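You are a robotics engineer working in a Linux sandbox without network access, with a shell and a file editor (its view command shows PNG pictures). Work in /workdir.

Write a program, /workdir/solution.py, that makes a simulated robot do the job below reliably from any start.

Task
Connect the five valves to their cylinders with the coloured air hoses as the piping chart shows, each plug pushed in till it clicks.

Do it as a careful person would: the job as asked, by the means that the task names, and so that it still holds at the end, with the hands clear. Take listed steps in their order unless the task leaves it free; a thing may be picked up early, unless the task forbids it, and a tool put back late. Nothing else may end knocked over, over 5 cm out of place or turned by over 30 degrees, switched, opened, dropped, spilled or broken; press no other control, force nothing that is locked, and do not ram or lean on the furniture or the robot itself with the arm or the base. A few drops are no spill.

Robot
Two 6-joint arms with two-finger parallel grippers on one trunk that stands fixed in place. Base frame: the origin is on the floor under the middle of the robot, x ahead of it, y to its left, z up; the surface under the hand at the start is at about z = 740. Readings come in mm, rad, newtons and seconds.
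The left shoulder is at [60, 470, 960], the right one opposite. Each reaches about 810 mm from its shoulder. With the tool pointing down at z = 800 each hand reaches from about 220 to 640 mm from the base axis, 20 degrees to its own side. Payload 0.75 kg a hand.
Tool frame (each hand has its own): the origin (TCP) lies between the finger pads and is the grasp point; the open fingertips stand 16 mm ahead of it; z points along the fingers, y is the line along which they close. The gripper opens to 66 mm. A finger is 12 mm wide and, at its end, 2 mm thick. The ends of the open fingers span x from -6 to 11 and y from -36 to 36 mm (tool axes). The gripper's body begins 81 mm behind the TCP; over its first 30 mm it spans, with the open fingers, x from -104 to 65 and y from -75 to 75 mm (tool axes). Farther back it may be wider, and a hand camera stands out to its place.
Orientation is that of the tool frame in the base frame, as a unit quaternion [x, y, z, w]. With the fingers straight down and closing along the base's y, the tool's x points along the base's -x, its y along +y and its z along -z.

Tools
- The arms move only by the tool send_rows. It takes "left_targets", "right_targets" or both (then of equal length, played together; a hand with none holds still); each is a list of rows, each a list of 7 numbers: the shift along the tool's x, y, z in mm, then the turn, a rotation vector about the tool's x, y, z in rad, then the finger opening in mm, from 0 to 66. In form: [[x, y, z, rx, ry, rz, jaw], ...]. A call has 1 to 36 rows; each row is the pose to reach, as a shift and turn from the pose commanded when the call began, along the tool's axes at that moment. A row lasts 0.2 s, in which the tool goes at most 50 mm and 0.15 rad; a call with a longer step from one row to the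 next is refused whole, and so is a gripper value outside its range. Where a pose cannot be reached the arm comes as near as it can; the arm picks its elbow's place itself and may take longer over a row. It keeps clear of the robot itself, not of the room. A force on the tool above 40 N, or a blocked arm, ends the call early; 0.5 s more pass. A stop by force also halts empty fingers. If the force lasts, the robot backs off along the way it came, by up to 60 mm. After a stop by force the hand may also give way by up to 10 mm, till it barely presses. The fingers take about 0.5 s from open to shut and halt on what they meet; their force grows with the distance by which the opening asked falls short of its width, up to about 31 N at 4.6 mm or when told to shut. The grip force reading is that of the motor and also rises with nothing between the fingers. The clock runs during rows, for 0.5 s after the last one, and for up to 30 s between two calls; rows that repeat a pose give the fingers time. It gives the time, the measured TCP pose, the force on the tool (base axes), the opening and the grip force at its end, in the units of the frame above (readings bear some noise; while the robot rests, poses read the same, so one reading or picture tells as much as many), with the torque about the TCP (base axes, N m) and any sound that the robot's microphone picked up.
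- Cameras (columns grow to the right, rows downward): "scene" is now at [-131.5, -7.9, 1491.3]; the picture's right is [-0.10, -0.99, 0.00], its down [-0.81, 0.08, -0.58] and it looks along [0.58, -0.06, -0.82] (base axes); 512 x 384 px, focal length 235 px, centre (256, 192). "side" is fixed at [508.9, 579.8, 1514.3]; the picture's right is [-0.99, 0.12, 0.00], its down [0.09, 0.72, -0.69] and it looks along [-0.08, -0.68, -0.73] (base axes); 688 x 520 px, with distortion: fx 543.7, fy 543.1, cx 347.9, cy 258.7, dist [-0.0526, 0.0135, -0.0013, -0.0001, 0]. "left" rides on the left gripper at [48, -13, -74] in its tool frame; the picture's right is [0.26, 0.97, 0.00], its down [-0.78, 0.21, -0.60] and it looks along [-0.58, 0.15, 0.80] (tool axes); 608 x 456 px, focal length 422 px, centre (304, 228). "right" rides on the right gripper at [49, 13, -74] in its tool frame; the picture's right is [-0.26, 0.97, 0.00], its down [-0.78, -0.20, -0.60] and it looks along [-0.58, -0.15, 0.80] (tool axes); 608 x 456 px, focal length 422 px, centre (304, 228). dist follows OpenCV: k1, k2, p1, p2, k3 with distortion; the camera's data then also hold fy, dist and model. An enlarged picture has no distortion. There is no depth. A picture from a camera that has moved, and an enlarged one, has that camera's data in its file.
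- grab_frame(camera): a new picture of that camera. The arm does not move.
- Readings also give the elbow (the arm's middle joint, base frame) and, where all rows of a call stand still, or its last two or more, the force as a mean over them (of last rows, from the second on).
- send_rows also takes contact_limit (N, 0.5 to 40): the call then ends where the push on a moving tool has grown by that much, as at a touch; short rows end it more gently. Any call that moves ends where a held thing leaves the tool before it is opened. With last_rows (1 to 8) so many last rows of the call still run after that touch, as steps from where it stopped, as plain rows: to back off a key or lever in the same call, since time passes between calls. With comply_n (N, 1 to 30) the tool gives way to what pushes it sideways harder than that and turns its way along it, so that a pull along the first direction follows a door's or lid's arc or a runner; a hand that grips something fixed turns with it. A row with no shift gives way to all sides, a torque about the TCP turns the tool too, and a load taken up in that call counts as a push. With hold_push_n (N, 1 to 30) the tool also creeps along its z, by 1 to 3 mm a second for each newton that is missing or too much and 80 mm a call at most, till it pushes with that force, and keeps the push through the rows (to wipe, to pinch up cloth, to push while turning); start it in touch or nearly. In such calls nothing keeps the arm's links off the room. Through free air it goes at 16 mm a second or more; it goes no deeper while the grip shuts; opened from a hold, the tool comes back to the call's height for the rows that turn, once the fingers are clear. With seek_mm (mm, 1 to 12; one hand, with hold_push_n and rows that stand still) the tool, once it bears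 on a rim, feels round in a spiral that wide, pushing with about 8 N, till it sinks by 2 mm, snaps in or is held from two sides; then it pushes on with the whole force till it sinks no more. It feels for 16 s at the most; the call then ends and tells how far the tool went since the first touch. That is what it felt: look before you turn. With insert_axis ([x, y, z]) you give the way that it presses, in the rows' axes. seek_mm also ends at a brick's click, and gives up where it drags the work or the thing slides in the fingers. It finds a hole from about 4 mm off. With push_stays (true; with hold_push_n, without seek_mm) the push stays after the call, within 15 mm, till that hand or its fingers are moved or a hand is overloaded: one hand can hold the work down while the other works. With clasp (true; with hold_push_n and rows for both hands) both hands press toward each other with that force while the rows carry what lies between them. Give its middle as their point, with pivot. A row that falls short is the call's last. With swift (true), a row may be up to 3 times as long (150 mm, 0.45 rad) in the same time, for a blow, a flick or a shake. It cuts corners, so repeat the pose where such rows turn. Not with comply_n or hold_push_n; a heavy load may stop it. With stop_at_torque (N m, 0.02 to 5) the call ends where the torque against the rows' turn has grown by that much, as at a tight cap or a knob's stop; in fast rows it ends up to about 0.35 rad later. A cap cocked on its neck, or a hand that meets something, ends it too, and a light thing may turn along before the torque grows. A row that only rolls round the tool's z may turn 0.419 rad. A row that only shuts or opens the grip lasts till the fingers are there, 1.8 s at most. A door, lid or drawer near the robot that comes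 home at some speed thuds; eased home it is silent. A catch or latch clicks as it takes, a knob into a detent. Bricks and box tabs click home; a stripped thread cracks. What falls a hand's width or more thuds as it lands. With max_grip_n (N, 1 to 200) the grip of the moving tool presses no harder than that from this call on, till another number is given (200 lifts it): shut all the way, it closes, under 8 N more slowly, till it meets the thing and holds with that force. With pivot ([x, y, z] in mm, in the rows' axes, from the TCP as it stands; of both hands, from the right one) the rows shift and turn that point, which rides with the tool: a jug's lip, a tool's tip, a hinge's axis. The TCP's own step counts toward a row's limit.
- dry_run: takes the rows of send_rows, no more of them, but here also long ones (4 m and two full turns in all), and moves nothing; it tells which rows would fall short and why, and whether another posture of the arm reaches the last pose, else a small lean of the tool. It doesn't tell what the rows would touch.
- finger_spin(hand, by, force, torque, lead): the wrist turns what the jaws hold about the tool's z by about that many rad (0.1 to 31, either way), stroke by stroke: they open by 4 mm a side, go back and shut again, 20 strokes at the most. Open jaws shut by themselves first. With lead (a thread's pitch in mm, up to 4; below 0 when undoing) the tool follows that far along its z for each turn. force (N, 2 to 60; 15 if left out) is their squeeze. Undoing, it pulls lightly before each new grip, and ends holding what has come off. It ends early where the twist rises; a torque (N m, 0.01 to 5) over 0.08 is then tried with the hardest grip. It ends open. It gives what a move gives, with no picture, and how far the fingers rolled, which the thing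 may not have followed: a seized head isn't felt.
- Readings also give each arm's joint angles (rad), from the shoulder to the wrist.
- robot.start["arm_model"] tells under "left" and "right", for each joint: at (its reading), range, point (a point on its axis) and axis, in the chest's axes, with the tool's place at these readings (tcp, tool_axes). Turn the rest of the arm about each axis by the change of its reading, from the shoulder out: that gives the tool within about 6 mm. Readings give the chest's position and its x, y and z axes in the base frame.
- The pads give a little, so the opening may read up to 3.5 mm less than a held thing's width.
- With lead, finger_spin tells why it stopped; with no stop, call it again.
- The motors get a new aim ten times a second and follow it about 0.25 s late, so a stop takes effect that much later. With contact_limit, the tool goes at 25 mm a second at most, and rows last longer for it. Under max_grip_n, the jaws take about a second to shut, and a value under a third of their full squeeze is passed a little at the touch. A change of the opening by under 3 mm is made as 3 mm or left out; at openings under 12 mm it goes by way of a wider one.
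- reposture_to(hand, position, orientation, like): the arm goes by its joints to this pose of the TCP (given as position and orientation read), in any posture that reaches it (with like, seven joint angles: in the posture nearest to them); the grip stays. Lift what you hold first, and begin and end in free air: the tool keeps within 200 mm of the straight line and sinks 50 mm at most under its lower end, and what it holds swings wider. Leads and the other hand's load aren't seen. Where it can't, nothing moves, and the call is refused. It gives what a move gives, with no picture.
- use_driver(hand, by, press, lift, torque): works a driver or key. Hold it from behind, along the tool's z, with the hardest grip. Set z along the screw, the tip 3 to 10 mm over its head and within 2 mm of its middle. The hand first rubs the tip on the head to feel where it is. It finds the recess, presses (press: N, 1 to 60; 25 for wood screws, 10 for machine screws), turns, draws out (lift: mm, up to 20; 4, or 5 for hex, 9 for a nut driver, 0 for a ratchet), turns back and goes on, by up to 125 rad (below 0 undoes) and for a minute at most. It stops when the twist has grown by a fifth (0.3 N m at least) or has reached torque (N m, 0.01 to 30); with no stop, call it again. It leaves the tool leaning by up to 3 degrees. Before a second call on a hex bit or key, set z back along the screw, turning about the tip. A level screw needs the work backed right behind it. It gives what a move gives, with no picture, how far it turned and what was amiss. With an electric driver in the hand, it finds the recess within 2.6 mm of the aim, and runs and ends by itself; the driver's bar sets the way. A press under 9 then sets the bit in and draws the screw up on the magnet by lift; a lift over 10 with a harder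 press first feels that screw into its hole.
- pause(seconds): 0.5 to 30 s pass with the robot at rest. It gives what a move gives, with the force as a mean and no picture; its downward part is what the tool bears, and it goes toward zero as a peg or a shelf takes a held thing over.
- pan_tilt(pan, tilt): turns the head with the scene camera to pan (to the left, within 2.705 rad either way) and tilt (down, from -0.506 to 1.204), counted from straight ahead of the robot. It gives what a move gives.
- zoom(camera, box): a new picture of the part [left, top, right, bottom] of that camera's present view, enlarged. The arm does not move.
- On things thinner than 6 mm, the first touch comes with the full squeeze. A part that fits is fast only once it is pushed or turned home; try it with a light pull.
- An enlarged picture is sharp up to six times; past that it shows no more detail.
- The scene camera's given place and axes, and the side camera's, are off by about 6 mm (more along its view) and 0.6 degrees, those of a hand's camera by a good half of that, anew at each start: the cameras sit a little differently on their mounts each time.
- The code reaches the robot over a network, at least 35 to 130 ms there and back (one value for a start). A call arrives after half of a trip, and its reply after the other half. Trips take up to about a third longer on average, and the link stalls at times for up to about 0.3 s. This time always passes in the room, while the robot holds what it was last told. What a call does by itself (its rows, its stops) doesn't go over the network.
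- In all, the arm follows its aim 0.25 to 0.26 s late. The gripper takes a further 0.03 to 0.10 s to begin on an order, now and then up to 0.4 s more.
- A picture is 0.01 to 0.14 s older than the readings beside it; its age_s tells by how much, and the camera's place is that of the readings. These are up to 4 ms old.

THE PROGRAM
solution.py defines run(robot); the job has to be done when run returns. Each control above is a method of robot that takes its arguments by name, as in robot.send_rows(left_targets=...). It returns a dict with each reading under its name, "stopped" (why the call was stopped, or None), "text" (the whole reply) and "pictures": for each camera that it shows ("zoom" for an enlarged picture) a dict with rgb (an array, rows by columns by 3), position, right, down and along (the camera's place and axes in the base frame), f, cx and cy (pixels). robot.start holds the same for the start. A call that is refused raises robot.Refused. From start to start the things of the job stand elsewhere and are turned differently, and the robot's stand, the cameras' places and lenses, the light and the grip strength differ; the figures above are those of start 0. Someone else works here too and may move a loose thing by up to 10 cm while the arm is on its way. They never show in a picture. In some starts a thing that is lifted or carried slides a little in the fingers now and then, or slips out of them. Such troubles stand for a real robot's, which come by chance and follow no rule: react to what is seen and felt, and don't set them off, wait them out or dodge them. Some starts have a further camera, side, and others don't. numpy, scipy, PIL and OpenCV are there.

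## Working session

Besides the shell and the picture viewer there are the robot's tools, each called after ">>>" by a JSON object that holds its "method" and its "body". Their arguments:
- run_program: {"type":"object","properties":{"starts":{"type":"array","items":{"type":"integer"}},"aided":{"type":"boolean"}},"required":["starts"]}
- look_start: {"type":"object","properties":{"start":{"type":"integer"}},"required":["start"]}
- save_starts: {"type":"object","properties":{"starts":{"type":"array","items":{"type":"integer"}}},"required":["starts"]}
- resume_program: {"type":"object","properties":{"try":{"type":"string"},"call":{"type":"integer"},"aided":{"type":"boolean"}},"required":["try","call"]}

Start 0 reads:
time_s: 0.0
left_position: [271.5, 98.2, 1084.8]
left_orientation: [0.002, 1.0, 0.006, -0.004]
left_wrist_force: [-0.1, 0.7, -0.3]
left_ft_torque: [0.02, -0.03, 0.01]
left_finger_gap: 66.0
left_gripper_force: 0.0
left_joint angles: [1.052, 0.26, 0.0, 1.141, 0.003, 1.754, 1.049]
left_elbow: [126.9, 353.1, 1234.1]
right_position: [303.3, -182.8, 1119.7]
right_orientation: [-0.001, 1.0, -0.006, -0.003]
right_wrist_force: [-0.4, 0.6, -0.5]
right_ft_torque: [-0.03, -0.02, 0.0]
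right_finger_gap: 66.0
right_gripper_force: 0.0
right_joint angles: [0.869, 0.091, 0.0, 1.258, -0.003, 1.806, 0.866]
right_elbow: [116.1, -404.0, 1253.2]
chest position: [0.0, 0.1, 960.0]
chest axes: [[1.0, 0.0, 0.0], [0.0, 1.0, 0.0], [0.0, 0.0, 1.0]]
head pan, tilt: [-0.105, 0.953]
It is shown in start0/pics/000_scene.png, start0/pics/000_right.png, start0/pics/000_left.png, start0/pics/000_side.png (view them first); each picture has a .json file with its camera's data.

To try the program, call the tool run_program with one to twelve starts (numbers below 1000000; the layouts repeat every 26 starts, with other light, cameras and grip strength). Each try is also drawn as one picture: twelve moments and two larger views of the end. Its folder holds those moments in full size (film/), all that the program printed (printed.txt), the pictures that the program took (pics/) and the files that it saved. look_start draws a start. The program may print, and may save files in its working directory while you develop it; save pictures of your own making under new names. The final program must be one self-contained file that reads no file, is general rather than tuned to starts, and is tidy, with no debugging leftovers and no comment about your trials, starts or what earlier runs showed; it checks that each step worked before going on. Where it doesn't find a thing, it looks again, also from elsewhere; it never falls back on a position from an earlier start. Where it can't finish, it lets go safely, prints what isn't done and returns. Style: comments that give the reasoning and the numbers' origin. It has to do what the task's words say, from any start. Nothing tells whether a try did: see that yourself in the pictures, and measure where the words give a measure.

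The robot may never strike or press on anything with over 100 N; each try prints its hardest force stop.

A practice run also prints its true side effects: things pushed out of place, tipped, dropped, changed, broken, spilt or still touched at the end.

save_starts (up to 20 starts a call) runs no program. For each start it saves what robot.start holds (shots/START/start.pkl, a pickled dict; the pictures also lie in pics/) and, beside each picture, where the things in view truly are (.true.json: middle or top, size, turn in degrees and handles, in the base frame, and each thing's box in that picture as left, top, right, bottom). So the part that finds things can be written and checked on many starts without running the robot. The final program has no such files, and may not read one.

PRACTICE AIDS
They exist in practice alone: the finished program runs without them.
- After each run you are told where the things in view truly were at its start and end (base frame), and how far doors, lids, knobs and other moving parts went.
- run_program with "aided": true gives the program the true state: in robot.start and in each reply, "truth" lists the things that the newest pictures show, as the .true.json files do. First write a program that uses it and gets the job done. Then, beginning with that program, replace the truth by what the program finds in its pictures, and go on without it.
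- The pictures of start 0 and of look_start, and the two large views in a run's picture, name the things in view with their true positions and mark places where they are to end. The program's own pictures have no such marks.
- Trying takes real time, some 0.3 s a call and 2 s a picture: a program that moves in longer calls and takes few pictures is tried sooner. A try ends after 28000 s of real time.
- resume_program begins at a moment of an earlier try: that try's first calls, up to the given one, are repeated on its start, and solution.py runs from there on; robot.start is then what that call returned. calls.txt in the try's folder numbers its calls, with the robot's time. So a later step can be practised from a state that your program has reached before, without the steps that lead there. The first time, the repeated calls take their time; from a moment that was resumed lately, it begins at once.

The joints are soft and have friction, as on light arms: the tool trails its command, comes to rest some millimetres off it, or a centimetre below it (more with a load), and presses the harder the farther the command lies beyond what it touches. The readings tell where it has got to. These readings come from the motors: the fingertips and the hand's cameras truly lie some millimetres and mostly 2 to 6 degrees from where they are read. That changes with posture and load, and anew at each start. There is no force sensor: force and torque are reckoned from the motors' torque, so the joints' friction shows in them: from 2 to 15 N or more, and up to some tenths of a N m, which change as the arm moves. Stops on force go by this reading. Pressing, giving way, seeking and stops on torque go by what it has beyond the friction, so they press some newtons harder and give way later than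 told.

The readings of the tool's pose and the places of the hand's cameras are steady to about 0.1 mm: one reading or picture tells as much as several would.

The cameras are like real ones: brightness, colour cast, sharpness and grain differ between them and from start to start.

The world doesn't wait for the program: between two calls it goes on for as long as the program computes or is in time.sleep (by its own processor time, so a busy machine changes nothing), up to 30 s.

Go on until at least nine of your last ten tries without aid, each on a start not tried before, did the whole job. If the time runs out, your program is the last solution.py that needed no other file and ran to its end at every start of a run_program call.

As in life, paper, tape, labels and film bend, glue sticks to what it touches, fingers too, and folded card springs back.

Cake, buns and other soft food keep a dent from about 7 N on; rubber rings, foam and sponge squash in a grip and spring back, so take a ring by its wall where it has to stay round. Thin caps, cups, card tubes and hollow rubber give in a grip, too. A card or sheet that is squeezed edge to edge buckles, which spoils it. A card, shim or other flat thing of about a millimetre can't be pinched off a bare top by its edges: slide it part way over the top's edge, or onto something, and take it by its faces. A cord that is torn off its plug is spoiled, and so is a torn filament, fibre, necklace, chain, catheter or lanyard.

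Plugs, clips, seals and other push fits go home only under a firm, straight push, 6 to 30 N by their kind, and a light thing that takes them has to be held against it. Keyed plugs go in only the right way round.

```bash
cd /workdir; ls -laR . | head -50; nproc; free -g; python3 -c "import cv2, scipy, numpy; print(cv2.__version__, scipy.__version__, numpy.__version__)"
```

```text
.:
total 16
drwxr-xr-x  4 agent agent 4096 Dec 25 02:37 .
drwxr-xr-x 22 root  root  4096 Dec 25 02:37 ..
drwxr-xr-x  2 agent agent 4096 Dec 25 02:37 pics
drwxr-xr-x  3 agent agent 4096 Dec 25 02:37 start0

./pics:
total 8
drwxr-xr-x 2 agent agent 4096 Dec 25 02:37 .
drwxr-xr-x 4 agent agent 4096 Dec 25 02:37 ..

./start0:
total 12
drwxr-xr-x 3 agent agent 4096 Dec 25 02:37 .
drwxr-xr-x 4 agent agent 4096 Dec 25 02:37 ..
drwxr-xr-x 2 agent agent 4096 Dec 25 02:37 pics

./start0/pics:
total 1580
drwxr-xr-x 2 agent agent   4096 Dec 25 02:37 .
drwxr-xr-x 3 agent agent   4096 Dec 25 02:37 ..
-rw-r--r-- 1 agent agent    195 Jan  1  1970 000_left.json
-rw-r--r-- 1 agent agent 373284 Jan  1  1970 000_left.png
-rw-r--r-- 1 agent agent    198 Jan  1  1970 000_right.json
-rw-r--r-- 1 agent agent 388833 Jan  1  1970 000_right.png
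-rw-r--r-- 1 agent agent    195 Jan  1  1970 000_scene.json
-rw-r--r-- 1 agent agent 304150 Jan  1  1970 000_scene.png
-rw-r--r-- 1 agent agent    275 Jan  1  1970 000_side.json
-rw-r--r-- 1 agent agent 519808 Jan  1  1970 000_side.png
2
               total        used        free      shared  buff/cache   available
Mem:               3           0           3           0           0           3
Swap:              0           0           0
4.12.0 1.16.1 2.3.5
```

View /workdir/start0/pics/000_scene.png

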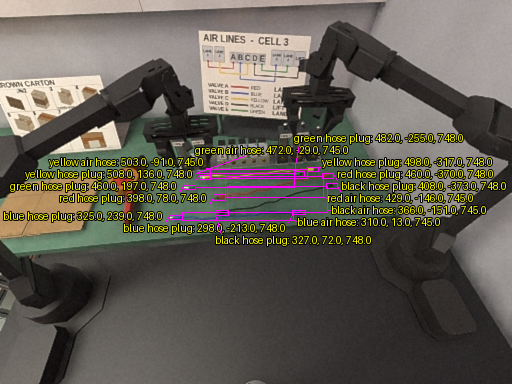

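View /workdir/start0/pics/000_right.png

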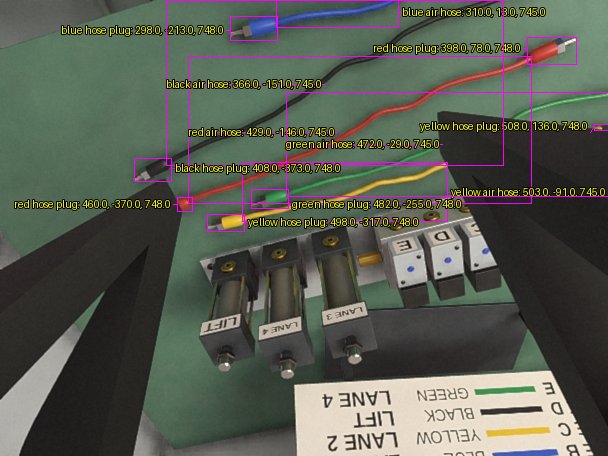

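View /workdir/start0/pics/000_left.png

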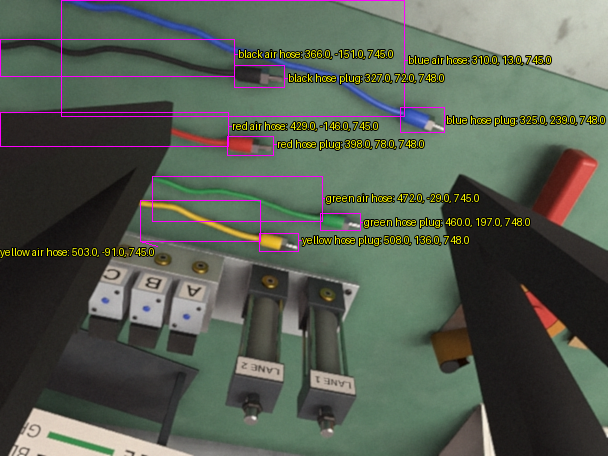

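View /workdir/start0/pics/000_side.png

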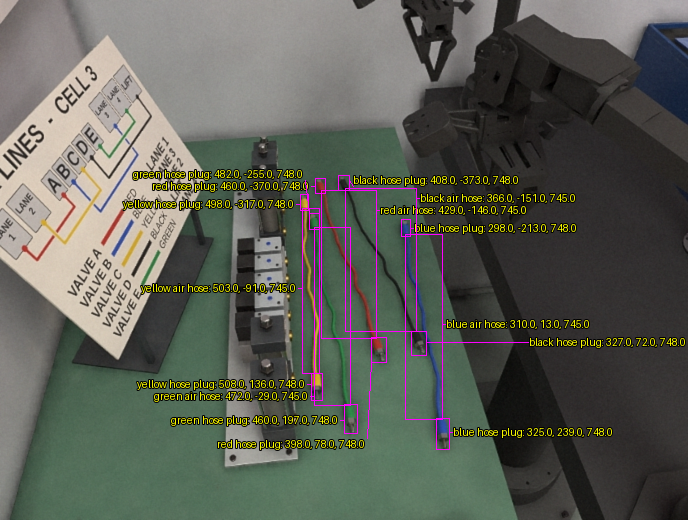

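>>> {"method": "save_starts", "body": {"starts": [0,1,2,3,4,5,6,7,8,9,10,11,12]}}

```text
shots/0: start.pkl, pics/000_scene.true.json, pics/000_right.true.json, pics/000_left.true.json, pics/000_side.true.json
shots/1: start.pkl, pics/000_scene.true.json, pics/000_right.true.json, pics/000_left.true.json, pics/000_side.true.json
shots/2: start.pkl, pics/000_scene.true.json, pics/000_right.true.json, pics/000_left.true.json, pics/000_side.true.json
shots/3: start.pkl, pics/000_scene.true.json, pics/000_right.true.json, pics/000_left.true.json, pics/000_side.true.json
shots/4: start.pkl, pics/000_scene.true.json, pics/000_right.true.json, pics/000_left.true.json, pics/000_side.true.json
shots/5: start.pkl, pics/000_scene.true.json, pics/000_right.true.json, pics/000_left.true.json, pics/000_side.true.json
shots/6: start.pkl, pics/000_scene.true.json, pics/000_right.true.json, pics/000_left.true.json, pics/000_side.true.json
shots/7: start.pkl, pics/000_scene.true.json, pics/000_right.true.json, pics/000_left.true.json, pics/000_side.true.json
shots/8: start.pkl, pics/000_scene.true.json, pics/000_right.true.json, pics/000_left.true.json, pics/000_side.true.json
shots/9: start.pkl, pics/000_scene.true.json, pics/000_right.true.json, pics/000_left.true.json, pics/000_side.true.json
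shots/10: start.pkl, pics/000_scene.true.json, pics/000_right.true.json, pics/000_left.true.json, pics/000_side.true.json
shots/11: start.pkl, pics/000_scene.true.json, pics/000_right.true.json, pics/000_left.true.json, pics/000_side.true.json
shots/12: start.pkl, pics/000_scene.true.json, pics/000_right.true.json, pics/000_left.true.json, pics/000_side.true.json
```

```bash
cd /workdir; cat start0/pics/*.json; ls -R shots | head -40; python3 -c "import torch" ; pip list 2>/dev/null; fc-list | head
```

```text
{"position": [223.5, 83.7, 1158.5], "right": [-0.2532, 0.9673, 0.0151], "down": [0.7823, 0.1954, 0.5914], "along": [0.5692, 0.1616, -0.8062], "f": 421.8, "cx": 304.0, "cy": 228.0, "age_s": 0.081}{"position": [255.0, -169.2, 1194.5], "right": [0.2533, 0.9673, -0.0128], "down": [0.7808, -0.1965, 0.5931], "along": [0.5711, -0.1602, -0.805], "f": 421.8, "cx": 304.0, "cy": 228.0, "age_s": 0.102}{"position": [-131.5, -7.9, 1491.3], "right": [-0.1038, -0.9946, 0.0], "down": [-0.8111, 0.0847, -0.5787], "along": [0.5756, -0.0601, -0.8155], "f": 234.6, "cx": 256.0, "cy": 192.0, "age_s": 0.1}{"position": [508.9, 579.8, 1514.3], "right": [-0.9931, 0.1169, 0.0], "down": [0.0851, 0.7229, -0.6857], "along": [-0.0802, -0.681, -0.7278], "f": 543.7, "cx": 347.9, "cy": 258.7, "fy": 543.1, "dist": [-0.0526, 0.0135, -0.0013, -0.0001, 0], "model": "radial", "age_s": 0.094}shots:
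0
1
10
11
12
2
3
4
5
6
7
8
9

shots/0:
pics
start.pkl

shots/0/pics:
000_left.json
000_left.png
000_left.true.json
000_right.json
000_right.png
000_right.true.json
000_scene.json
000_scene.png
000_scene.true.json
000_side.json
000_side.png
000_side.true.json

shots/1:
pics
start.pkl

shots/1/pics:
000_left.json
000_left.pngTraceback (most recent call last):
  File "<string>", line 1, in <module>
    import torch
ModuleNotFoundError: No module named 'torch'
bash: fc-list: command not found
```

>>> {"method": "save_starts", "body": {"starts": [13,14,15,16,17,18,19,20,21,22,23,24,25]}}

```text
shots/13: start.pkl, pics/000_scene.true.json, pics/000_right.true.json, pics/000_left.true.json, pics/000_side.true.json
shots/14: start.pkl, pics/000_scene.true.json, pics/000_right.true.json, pics/000_left.true.json, pics/000_side.true.json
shots/15: start.pkl, pics/000_scene.true.json, pics/000_right.true.json, pics/000_left.true.json, pics/000_side.true.json
shots/16: start.pkl, pics/000_scene.true.json, pics/000_right.true.json, pics/000_left.true.json, pics/000_side.true.json
shots/17: start.pkl, pics/000_scene.true.json, pics/000_right.true.json, pics/000_left.true.json, pics/000_side.true.json
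shots/18: start.pkl, pics/000_scene.true.json, pics/000_right.true.json, pics/000_left.true.json, pics/000_side.true.json
shots/19: start.pkl, pics/000_scene.true.json, pics/000_right.true.json, pics/000_left.true.json, pics/000_side.true.json
shots/20: start.pkl, pics/000_scene.true.json, pics/000_right.true.json, pics/000_left.true.json, pics/000_side.true.json
shots/21: start.pkl, pics/000_scene.true.json, pics/000_right.true.json, pics/000_left.true.json, pics/000_side.true.json
shots/22: start.pkl, pics/000_scene.true.json, pics/000_right.true.json, pics/000_left.true.json, pics/000_side.true.json
shots/23: start.pkl, pics/000_scene.true.json, pics/000_right.true.json, pics/000_left.true.json, pics/000_side.true.json
shots/24: start.pkl, pics/000_scene.true.json, pics/000_right.true.json, pics/000_left.true.json, pics/000_side.true.json
shots/25: start.pkl, pics/000_scene.true.json, pics/000_right.true.json, pics/000_left.true.json, pics/000_side.true.json
```

```bash
cd /workdir; mkdir -p v; cat > mont.py <<'E'
import cv2, numpy as np, sys
def mont(imgs, cols, out, size=None, labels=None):
    ims=[]
    for i,im in enumerate(imgs):
        if isinstance(im,str): im=cv2.imread(im)
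        if im is None: im=np.zeros((100,100,3),np.uint8)
        if size: im=cv2.resize(im,size,interpolation=cv2.INTER_AREA if im.shape[1]>size[0] else cv2.INTER_CUBIC)
        im=im.copy()
        if labels: cv2.putText(im,str(labels[i]),(4,16),0,0.55,(0,255,255),2)
        ims.append(im)
    h=max(i.shape[0] for i in ims); w=max(i.shape[1] for i in ims)
    rows=(len(ims)+cols-1)//cols
    M=np.zeros((rows*h,cols*w,3),np.uint8)
    for i,im in enumerate(ims):
        r,c=divmod(i,cols); M[r*h:r*h+im.shape[0],c*w:c*w+im.shape[1]]=im
    cv2.imwrite(out,M)
if __name__=='__main__':
    mont(sys.argv[3:],int(sys.argv[2]),sys.argv[1],labels=[s.split('/')[-1][:-4] for s in sys.argv[3:]])
E
python3 -c "
from mont import *
mont([f'shots/{i}/pics/000_scene.png' for i in range(12)],4,'v/a.png',labels=list(range(12)))
mont([f'shots/{i}/pics/000_scene.png' for i in range(12,24)],4,'v/b.png',labels=list(range(12,24)))
mont([f'shots/0/pics/000_{c}.png' for c in ['left','right','scene','side']],2,'v/c.png')
"
```

```text
(no output)
```

View /workdir/v/a.png

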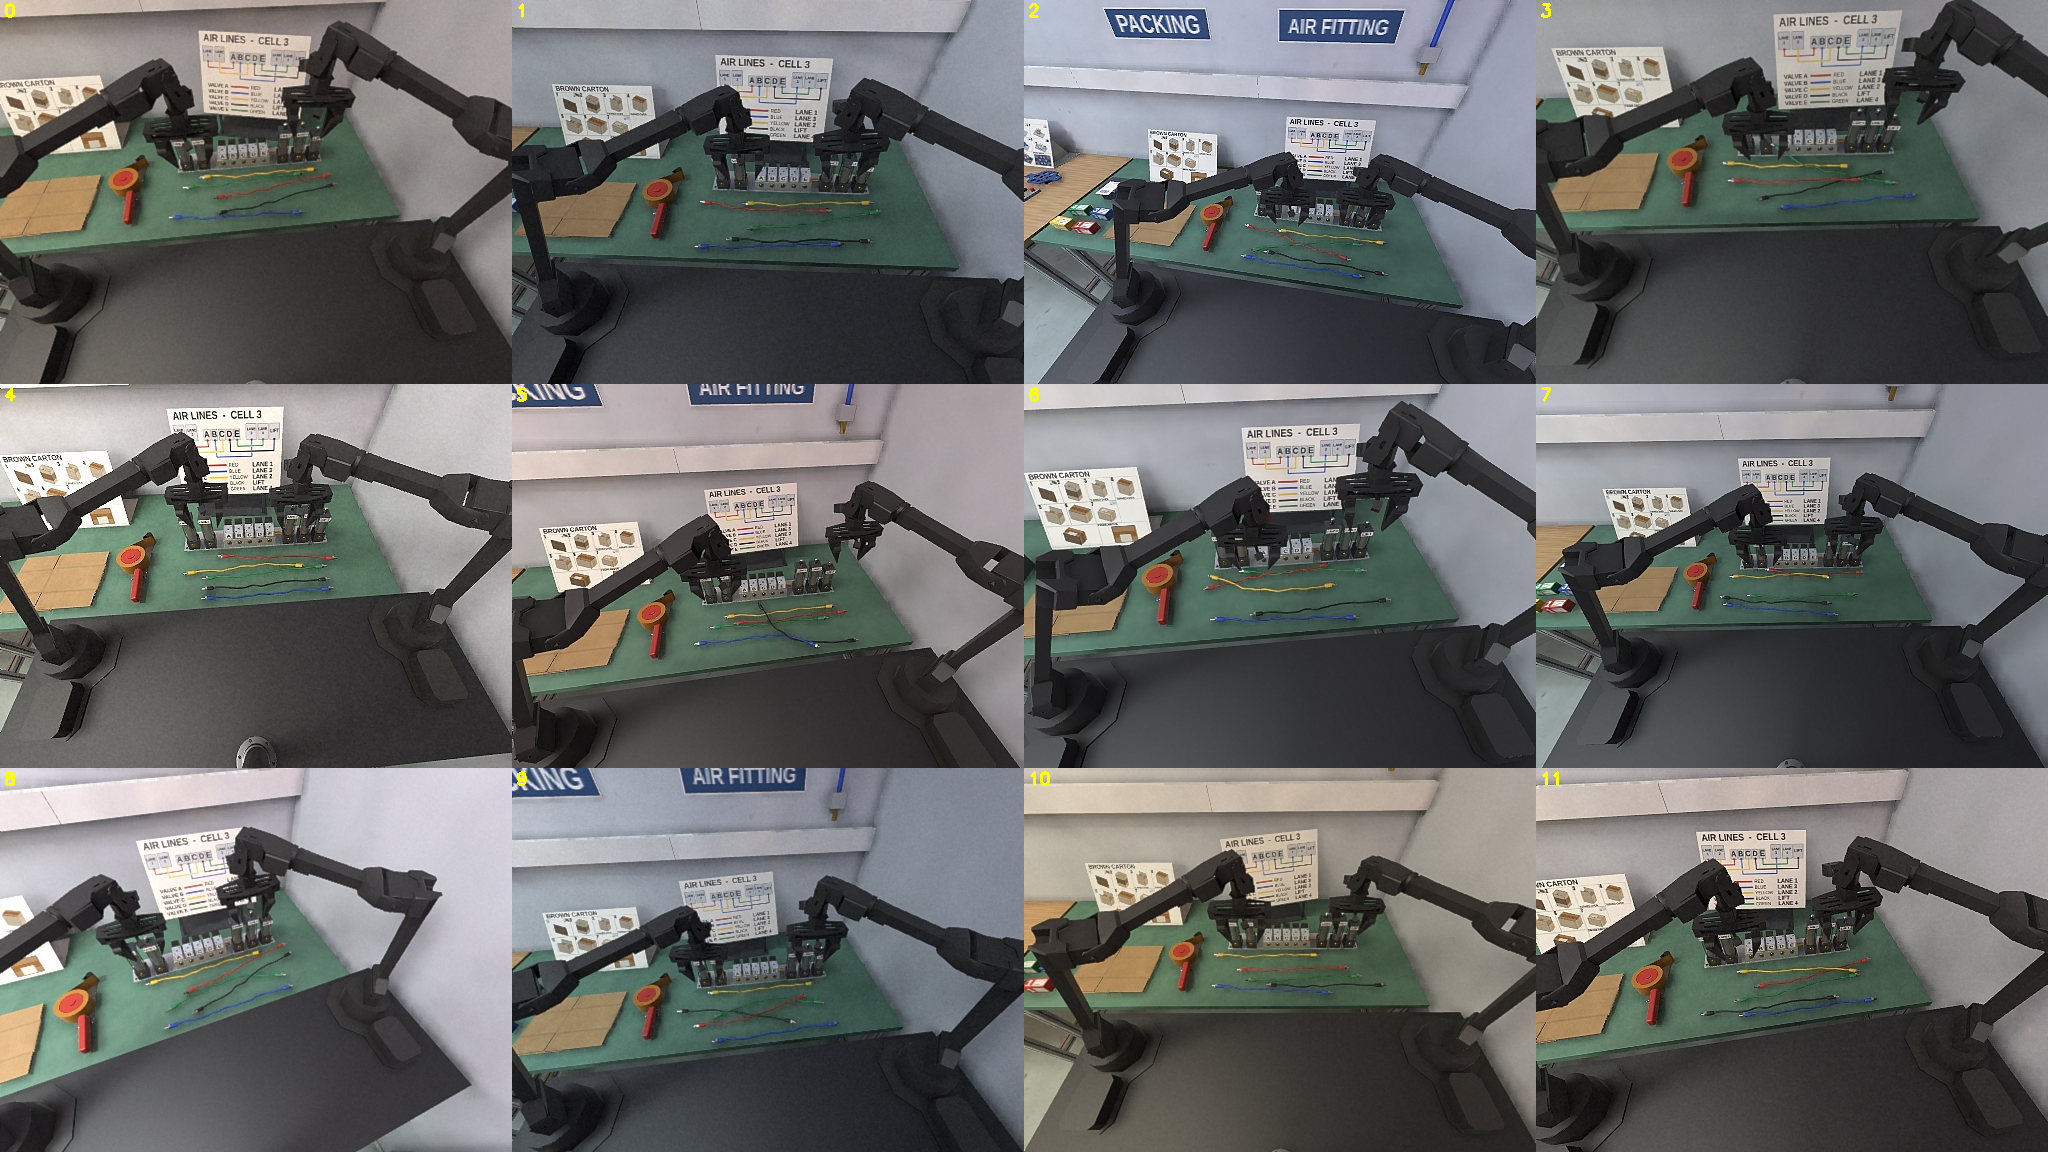

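View /workdir/v/c.png

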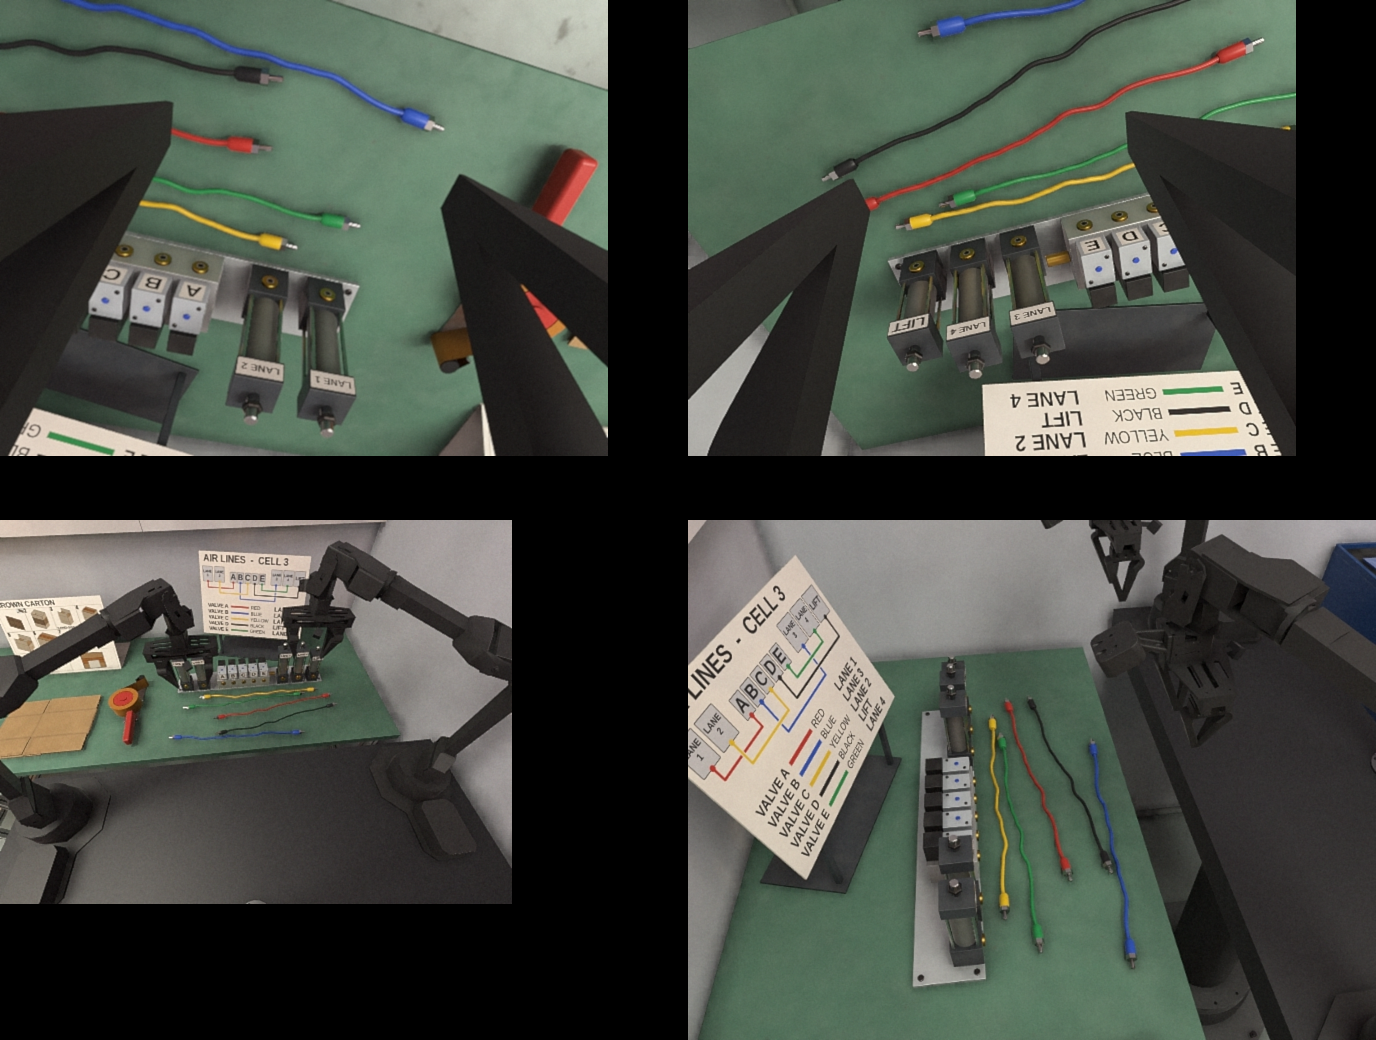

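View /workdir/v/b.png

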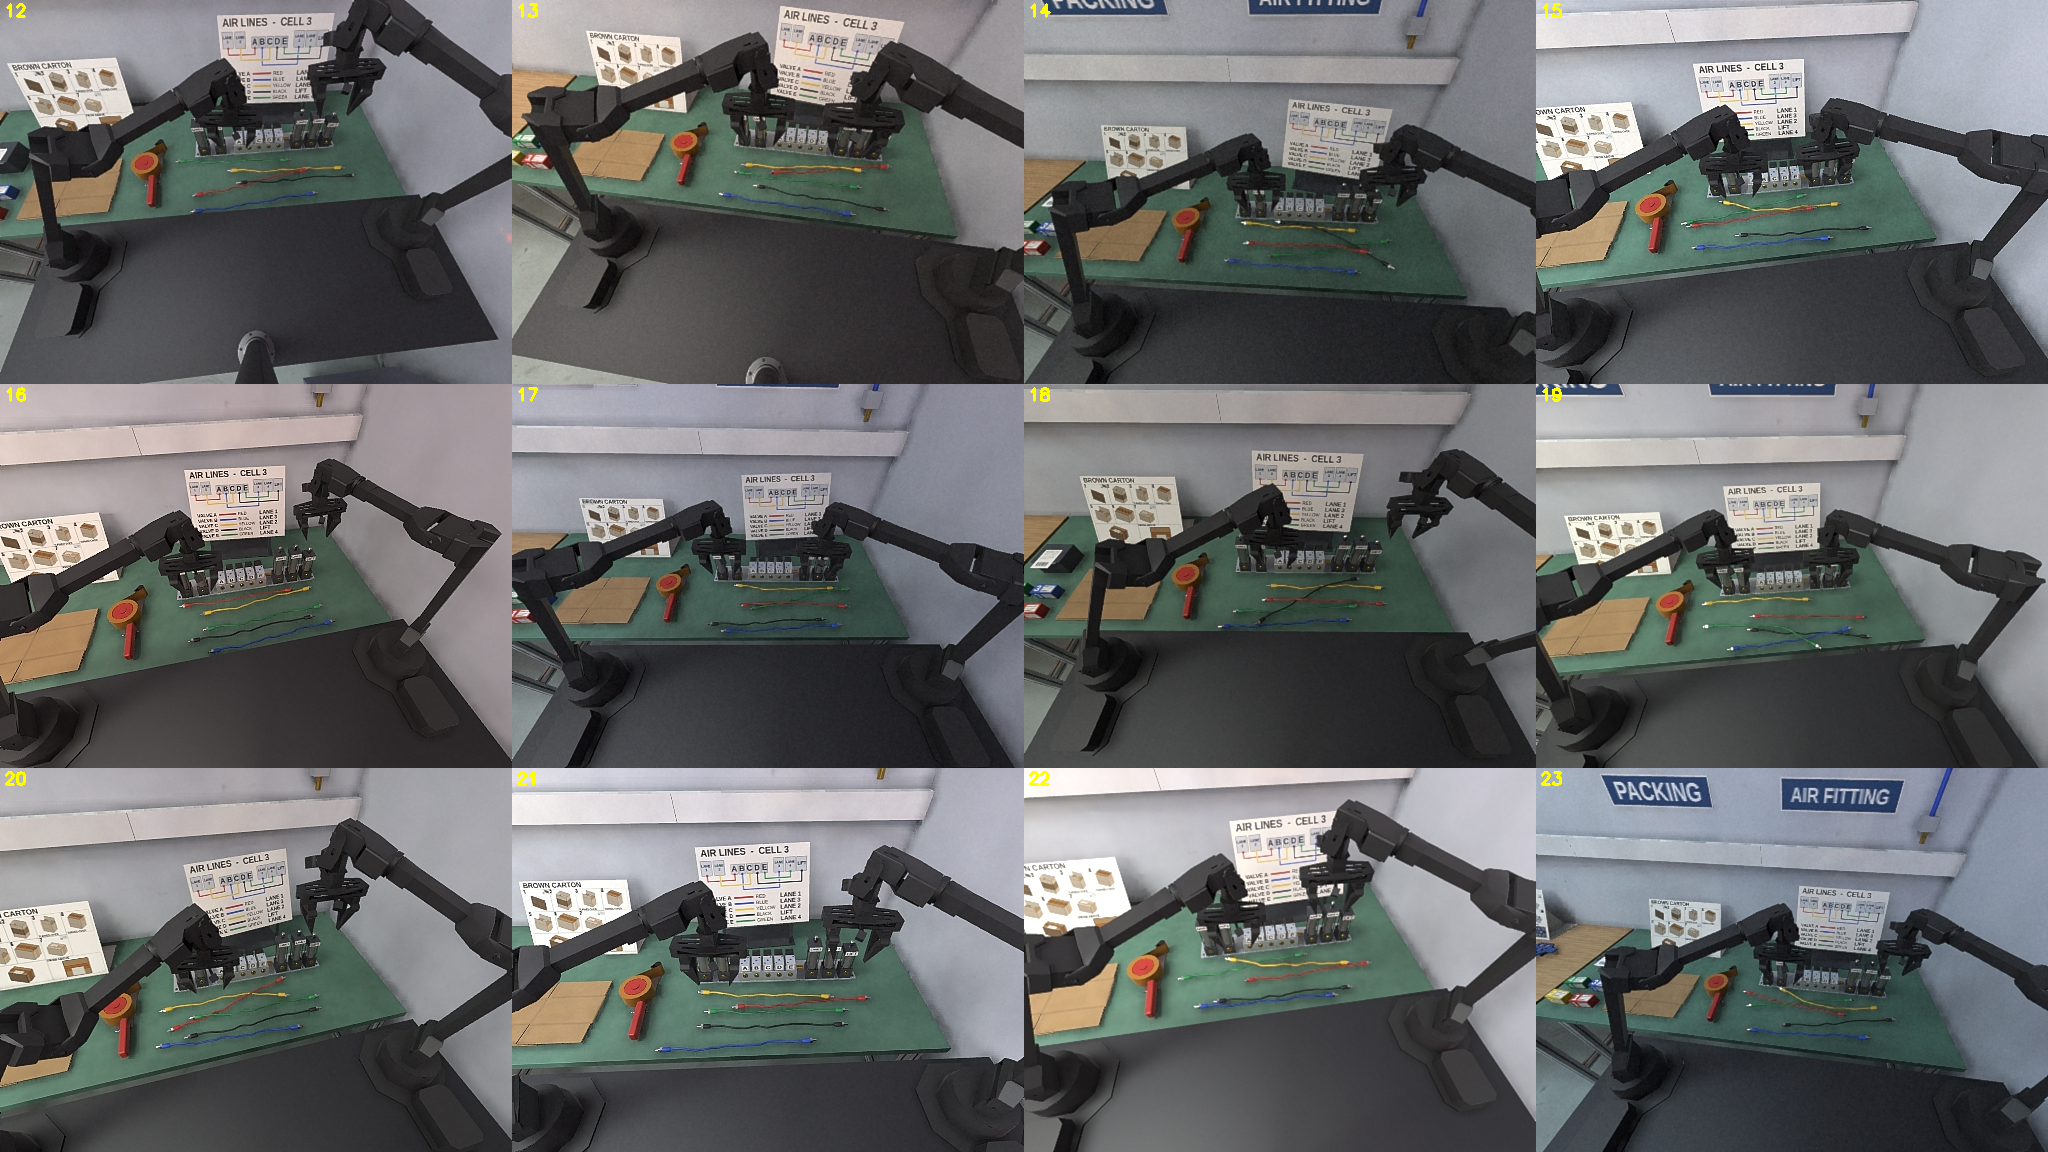

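```bash
cd /workdir; python3 -c "
import json,pickle,glob
for i in range(26):
    s=pickle.load(open(f'shots/{i}/start.pkl','rb'))
    th={}
    names=set()
    best=[]
    for f in glob.glob(f'shots/{i}/pics/*.true.json'):
        t=json.load(open(f))['things']
        names|={x['name'] for x in t}
        if len(t)>len(best): best=t
    print(i,list(s['pictures']),s['head pan, tilt'],s['chest position'],[round(s['pictures'][c]['f']) for c in ('scene','left')],s['pictures']['left']['rgb'].shape,[n for n in names if 'hose' not in n])
    print('   ',' '.join(f\"{x['name'][:3]}({x['centre'][0]:.0f},{x['centre'][1]:.0f},{x['centre'][2]:.0f})\" for x in best if 'plug' in x['name']))
"
```

```text
0 ['scene', 'right', 'left', 'side'] [-0.105, 0.953] [0.0, 0.1, 960.0] [235, 422] (456, 608, 3) []
    red(398,78,748) red(460,-370,748) blu(325,239,748) blu(298,-213,748) yel(508,136,748) yel(498,-317,748) bla(327,72,748) bla(408,-373,748) gre(460,197,748) gre(482,-255,748)
1 ['scene', 'right', 'left', 'side'] [0.037, 0.852] [-0.2, 0.2, 960.0] [253, 422] (456, 608, 3) []
    red(477,263,747) red(456,-189,747) blu(289,239,748) blu(314,-213,748) yel(478,101,748) yel(497,-352,748) bla(320,140,748) bla(330,-313,748) gre(366,74,748) gre(454,-371,748)
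2 ['scene', 'right', 'left', 'side'] [0.145, 0.717] [-0.2, 0.0, 959.9] [204, 422] (456, 608, 3) []
    red(473,255,748) red(372,-186,747) blu(314,221,748) blu(298,-231,748) yel(473,98,748) yel(475,-355,748) bla(349,133,748) bla(323,-319,748) gre(352,195,747) gre(448,-246,747)
3 ['scene', 'right', 'left', 'side'] [-0.024, 0.983] [-0.0, -0.1, 960.2] [253, 422] (456, 608, 3) []
    red(423,201,748) red(415,-252,748) blu(304,21,748) blu(341,-431,748) yel(507,231,748) yel(481,-222,748) bla(343,95,747) bla(449,-345,748) gre(544,45,793) gre(400,-374,747)
4 ['scene', 'right', 'left', 'side'] [-0.084, 0.998] [0.0, 0.1, 960.2] [221, 422] (456, 608, 3) ['red tape gun']
    red(451,86,748) red(404,-363,748) blu(258,143,748) blu(263,-310,748) yel(376,221,748) yel(377,-231,748) bla(300,144,748) bla(304,-309,748) gre(347,143,748) gre(366,-310,748)
5 ['scene', 'right', 'left', 'side'] [-0.138, 0.747] [-0.0, 0.1, 959.9] [217, 422] (456, 608, 3) []
    red(427,41,748) red(423,-412,748) blu(352,192,747) blu(285,-246,748) yel(465,80,748) yel(459,-373,748) bla(504,-59,747) bla(284,-400,747) gre(419,135,748) gre(400,-318,748)
6 ['scene', 'right', 'left', 'side'] [-0.087, 0.885] [0.0, -0.2, 960.0] [258, 422] (456, 608, 3) []
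    red(453,213,747) red(524,-232,748) blu(318,173,748) blu(283,-279,748) yel(503,202,748) yel(424,-235,747) bla(326,43,748) bla(340,-409,748) gre(520,83,747) gre(482,-365,747)
7 ['scene', 'right', 'left', 'side'] [-0.012, 0.888] [0.1, 0.0, 960.1] [202, 422] (456, 608, 3) []
    red(534,99,747) red(510,-349,747) blu(335,270,748) blu(278,-179,748) yel(496,270,748) yel(482,-180,748) bla(373,290,748) bla(334,-161,748) gre(380,170,748) gre(377,-282,748)
8 ['scene', 'right', 'left', 'side'] [-0.374, 0.883] [-0.0, -0.1, 960.0] [224, 422] (456, 608, 3) ['red tape gun']
    red(373,52,748) red(465,-392,748) blu(256,137,748) blu(254,-316,748) yel(465,184,748) yel(463,-269,748) bla(280,39,747) bla(408,-396,747) gre(324,127,748) gre(317,-312,748)
9 ['scene', 'right', 'left', 'side'] [-0.124, 0.759] [0.0, -0.1, 960.2] [209, 422] (456, 608, 3) ['red tape gun']
    red(350,215,747) red(440,-226,747) blu(276,137,748) blu(291,-316,748) yel(509,173,748) yel(507,-280,748) bla(425,292,748) bla(324,-147,747) gre(382,149,747) gre(398,-289,747)
10 ['scene', 'right', 'left', 'side'] [0.002, 0.897] [-0.1, 0.0, 960.1] [210, 422] (456, 608, 3) []
    red(421,169,748) red(430,-284,748) blu(337,260,748) blu(304,-192,748) yel(507,287,748) yel(505,-166,748) bla(342,37,748) bla(338,-416,748) gre(366,125,748) gre(385,-327,748)
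11 ['scene', 'right', 'left', 'side'] [-0.161, 0.845] [0.1, 0.1, 960.1] [239, 422] (456, 608, 3) []
    red(415,31,748) red(478,-417,748) blu(301,90,748) blu(289,-363,748) yel(498,97,747) yel(429,-350,748) bla(328,221,748) bla(323,-232,748) gre(363,108,748) gre(408,-343,748)
12 ['scene', 'right', 'left', 'side'] [-0.101, 1.044] [0.2, -0.1, 959.9] [215, 422] (456, 608, 3) []
    red(300,185,748) red(377,-262,748) blu(230,185,748) blu(262,-267,748) yel(405,42,748) yel(374,-410,748) bla(341,6,748) bla(332,-446,747) gre(475,261,748) gre(437,-190,748)
13 ['scene', 'right', 'left', 'side'] [0.14, 1.007] [-0.0, 0.1, 960.0] [233, 422] (456, 608, 3) []
    red(425,62,748) red(518,-382,748) blu(296,228,748) blu(279,-225,748) yel(447,175,747) yel(482,-276,748) bla(351,108,748) bla(315,-344,748) gre(404,196,748) gre(398,-257,748)
14 ['scene', 'right', 'left', 'side'] [0.058, 0.731] [0.0, 0.0, 960.2] [231, 422] (456, 608, 3) []
    red(413,167,747) red(394,-284,754) blu(331,226,748) blu(312,-226,748) yel(515,195,748) yel(498,-258,748) bla(529,51,747) bla(344,-353,749) gre(363,67,748) gre(452,-376,748)
15 ['scene', 'right', 'left', 'side'] [-0.126, 0.852] [-0.0, 0.1, 959.9] [240, 422] (456, 608, 3) []
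    red(409,288,748) red(435,-165,748) blu(315,258,748) blu(295,-195,748) yel(507,177,748) yel(441,-266,748) bla(347,109,748) bla(318,-343,748) gre(426,311,747) gre(503,-136,747)
16 ['scene', 'right', 'left', 'side'] [-0.206, 0.824] [0.0, 0.0, 960.1] [223, 422] (456, 608, 3) ['red tape gun']
    red(457,166,748) red(452,-287,748) blu(234,63,748) blu(262,-389,748) yel(401,85,748) yel(443,-366,748) bla(290,132,748) bla(300,-321,748) gre(328,76,748) gre(342,-377,748)
17 ['scene', 'right', 'left', 'side'] [-0.01, 0.829] [0.1, -0.1, 960.0] [202, 422] (456, 608, 3) ['red tape gun']
    red(402,95,747) red(394,-358,747) blu(275,152,748) blu(299,-301,748) yel(516,128,747) yel(500,-325,747) bla(306,213,748) bla(327,-240,748) gre(383,47,748) gre(495,-390,748)
18 ['scene', 'right', 'left', 'side'] [0.005, 0.895] [0.1, 0.0, 960.0] [224, 422] (456, 608, 3) []
    red(350,54,748) red(335,-399,748) blu(234,207,748) blu(263,-245,748) yel(420,39,748) yel(412,-413,748) bla(256,78,748) bla(459,-323,748) gre(299,163,748) gre(323,-290,748)
19 ['scene', 'right', 'left', 'side'] [-0.101, 0.785] [0.1, -0.2, 959.7] [213, 422] (456, 608, 3) ['red tape gun']
    red(416,86,747) red(369,-365,747) blu(278,162,747) blu(321,-289,747) yel(503,300,747) yel(487,-152,747) bla(351,93,748) bla(278,-353,748) gre(384,274,747) gre(261,-148,747)
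20 ['scene', 'right', 'left', 'side'] [-0.253, 0.773] [0.1, -0.1, 960.0] [243, 422] (456, 608, 3) []
    red(379,150,747) red(511,-283,747) blu(323,185,748) blu(284,-266,748) yel(467,178,748) yel(428,-269,748) bla(337,94,748) bla(338,-359,748) gre(408,74,748) gre(393,-379,748)
21 ['scene', 'right', 'left', 'side'] [-0.04, 0.782] [-0.0, 0.0, 960.1] [260, 422] (456, 608, 3) []
    red(428,79,748) red(447,-373,748) blu(276,302,748) blu(289,-150,748) yel(496,209,748) yel(459,-243,748) bla(353,189,748) bla(343,-264,748) gre(411,173,748) gre(399,-280,748)
22 ['scene', 'right', 'left', 'side'] [-0.155, 0.915] [0.0, 0.1, 959.9] [242, 422] (456, 608, 3) []
    red(360,21,748) red(369,-432,748) blu(279,189,748) blu(254,-263,748) yel(466,85,748) yel(383,-359,747) bla(290,127,748) bla(277,-326,748) gre(406,258,748) gre(449,-192,748)
23 ['scene', 'right', 'left', 'side'] [0.129, 0.716] [0.1, -0.0, 959.9] [204, 422] (456, 608, 3) ['piping chart']
    red(488,290,748) red(422,-158,748) blu(299,216,748) blu(323,-236,748) yel(531,130,747) yel(477,-306,747) bla(338,86,748) bla(420,-360,748) gre(417,252,747) gre(503,-192,747)
24 ['scene', 'right', 'left', 'side'] [-0.012, 0.941] [-0.1, -0.1, 960.1] [253, 422] (456, 608, 3) []
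    red(398,94,748) red(479,-351,748) blu(290,130,748) blu(276,-323,748) yel(444,194,748) yel(507,-254,748) bla(341,88,748) bla(333,-365,748) gre(478,267,747) gre(379,-175,747)
25 ['scene', 'right', 'left', 'side'] [-0.171, 0.908] [0.2, -0.1, 960.1] [250, 422] (456, 608, 3) []
    red(513,146,748) red(497,-307,748) blu(275,168,748) blu(298,-284,748) yel(436,176,748) yel(464,-276,748) bla(364,258,748) bla(281,-187,748) gre(474,59,748) gre(475,-394,748)
```

```bash
cd /workdir; python3 -c "
import json,pickle,glob,numpy as np
from scipy.spatial.transform import Rotation as Ro
np.set_printoptions(precision=3,suppress=True,linewidth=200)
for i in range(0,26,2):
    s=pickle.load(open(f'shots/{i}/start.pkl','rb'))
    o=[]
    for h in ('left','right'):
        R=Ro.from_quat(s[h+'_orientation']).as_matrix(); p=np.array(s[h+'_position']); c=s['pictures'][h]
        o+=[p.round(),(R.T@(c['position']-p)).round(1),R.T@c['along']]
    print(i,*o,s['pictures']['scene']['position'])
"
cat > lib0.py <<'E'
import numpy as np, cv2, pickle, time
from scipy.spatial.transform import Rotation as Ro
np.set_printoptions(precision=3,suppress=True,linewidth=200)
def rot(ax,deg): return Ro.from_euler(ax,deg,degrees=True).as_matrix()
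DOWN=np.diag([-1.,1,-1])
def ori(yaw,tilt,roll=0):
    # tilt>0: fingers lean forward (toward the yaw direction)
    return rot('z',yaw)@rot('y',-tilt)@DOWN@rot('z',roll)
class B:
    def __init__(s,robot):
        s.r=robot; s.last=robot.start; s.jaw={h:robot.start[h+'_finger_gap'] for h in('left','right')}
        s.log=[]
    def pose(s,h):
        return np.array(s.last[h+'_position'],float),Ro.from_quat(s.last[h+'_orientation']).as_matrix()
    def call(s,name,**k):
        t=time.time()
        r=getattr(s.r,name)(**k)
        if 'left_position' in r: s.last=r
        s.log.append((name,k,r))
        print(f'#{len(s.log)} {name} real {time.time()-t:.1f}s t={r.get("time_s")} pics={list(r.get("pictures",{}))} stop={r.get("stopped")}')
        return r
    def rows(s,h,p,R,jaw=None,step=30,turn=0.12,hold=1):
        p0,R0=s.pose(h)
        d=R0.T@(np.array(p)-p0); w=Ro.from_matrix(R0.T@R).as_rotvec()
        n=int(max(1,np.ceil(np.linalg.norm(d)/step),np.ceil(np.linalg.norm(w)/turn)))
        if jaw is not None: s.jaw[h]=jaw
        return [[*map(float,d*min(1,i/n)),*map(float,w*min(1,i/n)),float(s.jaw[h])] for i in range(1,n+1+hold)]
    def go(s,h,p,R,jaw=None,step=30,turn=0.12,hold=1,**k):
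        r=s.call('send_rows',**{h+'_targets':s.rows(h,p,R,jaw,step,turn,hold)},**k)
        p1,R1=s.pose(h)
        print('   ',h,'at',p1,'err',p1-p,'ang',np.degrees(Ro.from_matrix(R1@R.T).as_rotvec()).round(1),'F',r[h+'_wrist_force'],'gap',r[h+'_finger_gap'],r[h+'_gripper_force'],'q',r[h+'_joint angles'])
        return r
    def save(s): pickle.dump(s.log,open('log.pkl','wb'))
E
cat > mk.sh <<'E'
#!/bin/bash
cat lib0.py $1 > solution.py
E
chmod +x mk.sh
cat > e1.py <<'E'
def run(robot):
    b=B(robot)
    r=b.call('zoom',camera='scene',box=[190,20,330,140]); print(r['text'])
    r=b.go('left',[400,200,900],ori(0,15)); print(r['text'])
    r=b.go('right',[420,-120,860],ori(0,20))
    r=b.call('grab_frame',camera='right'); print(r['text'])
    r=b.go('right',[480,-80,800],ori(0,25))
    r=b.call('grab_frame',camera='right')
    r=b.call('zoom',camera='right',box=[200,120,400,270])
    r=b.call('zoom',camera='side',box=[200,100,520,340])
    r=b.go('left',[430,150,850],ori(-90,30))
    r=b.call('grab_frame',camera='left')
    r=b.call('dry_run',left_targets=[[0,0,0,0,0,0,66],[500,0,0,0,0,0,66]]); print(r)
    b.save()
E
./mk.sh e1.py
```

```text
0 [ 272.   98. 1085.] [ 48.5 -13.8 -73.5] [-0.575  0.154  0.804] [ 303. -183. 1120.] [ 48.7  12.8 -74.7] [-0.576 -0.152  0.803] [-131.5   -7.9 1491.3]
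2 [ 283.   56. 1043.] [ 47.9 -12.2 -73.4] [-0.577  0.152  0.802] [ 318. -154. 1044.] [ 48.4  13.1 -74.7] [-0.576 -0.153  0.803] [-119.3   12.7 1510.8]
4 [ 339.   98. 1043.] [ 49.4 -12.6 -73.5] [-0.577  0.154  0.802] [ 318. -152. 1044.] [ 48.6  13.  -74.6] [-0.577 -0.153  0.802] [-134.3   -6.1 1487.9]
6 [ 287.   25. 1042.] [ 48.4 -11.9 -73.8] [-0.578  0.153  0.802] [ 276. -222. 1152.] [ 48.5  13.  -74.3] [-0.578 -0.153  0.802] [-127.2   -7.  1496.7]
8 [ 336.  108. 1043.] [ 48.3 -12.1 -73.8] [-0.576  0.155  0.803] [ 302. -182. 1106.] [ 48.4  13.1 -74.8] [-0.577 -0.153  0.802] [-132.3  -29.3 1496.8]
10 [ 275.   87. 1089.] [ 49.1 -13.5 -73.8] [-0.576  0.154  0.803] [ 358. -214. 1044.] [ 48.6  12.6 -74.5] [-0.577 -0.153  0.802] [-127.7    0.1 1495.7]
12 [ 287.   23. 1042.] [ 46.9 -12.4 -73. ] [-0.576  0.151  0.803] [ 274. -224. 1136.] [ 48.1  13.  -75.2] [-0.576 -0.154  0.803] [-137.5   -7.  1484.8]
14 [ 338.  103. 1043.] [ 47.6 -13.1 -73.6] [-0.577  0.154  0.802] [ 339. -243. 1067.] [ 48.6  12.6 -74.7] [-0.578 -0.153  0.801] [-119.1    5.2 1509.7]
16 [ 282.   60. 1043.] [ 49.  -11.5 -73.3] [-0.576  0.153  0.803] [ 398. -317. 1079.] [ 48.9  13.1 -75. ] [-0.577 -0.153  0.802] [-125.2  -17.1 1501.8]
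18 [ 288.   18. 1043.] [ 47.6 -13.6 -73.4] [-0.575  0.153  0.803] [ 359. -346. 1092.] [ 48.3  12.4 -74.9] [-0.576 -0.153  0.803] [-127.6    0.5 1495.8]
20 [ 288.   -0. 1043.] [ 47.8 -13.6 -73.5] [-0.575  0.153  0.803] [ 302. -290. 1163.] [ 48.4  12.8 -75.1] [-0.576 -0.153  0.803] [-123.6  -21.5 1506. ]
22 [ 287.   27. 1043.] [ 47.5 -13.2 -73.5] [-0.577  0.152  0.802] [ 290. -202. 1118.] [ 48.3  13.1 -74.9] [-0.577 -0.155  0.802] [-129.7  -12.2 1494.3]
24 [ 339.   99. 1044.] [ 47.5 -12.2 -73.5] [-0.575  0.154  0.803] [ 362. -208. 1044.] [ 48.1  13.2 -75. ] [-0.576 -0.154  0.803] [-130.4   -0.9 1492.2]
```

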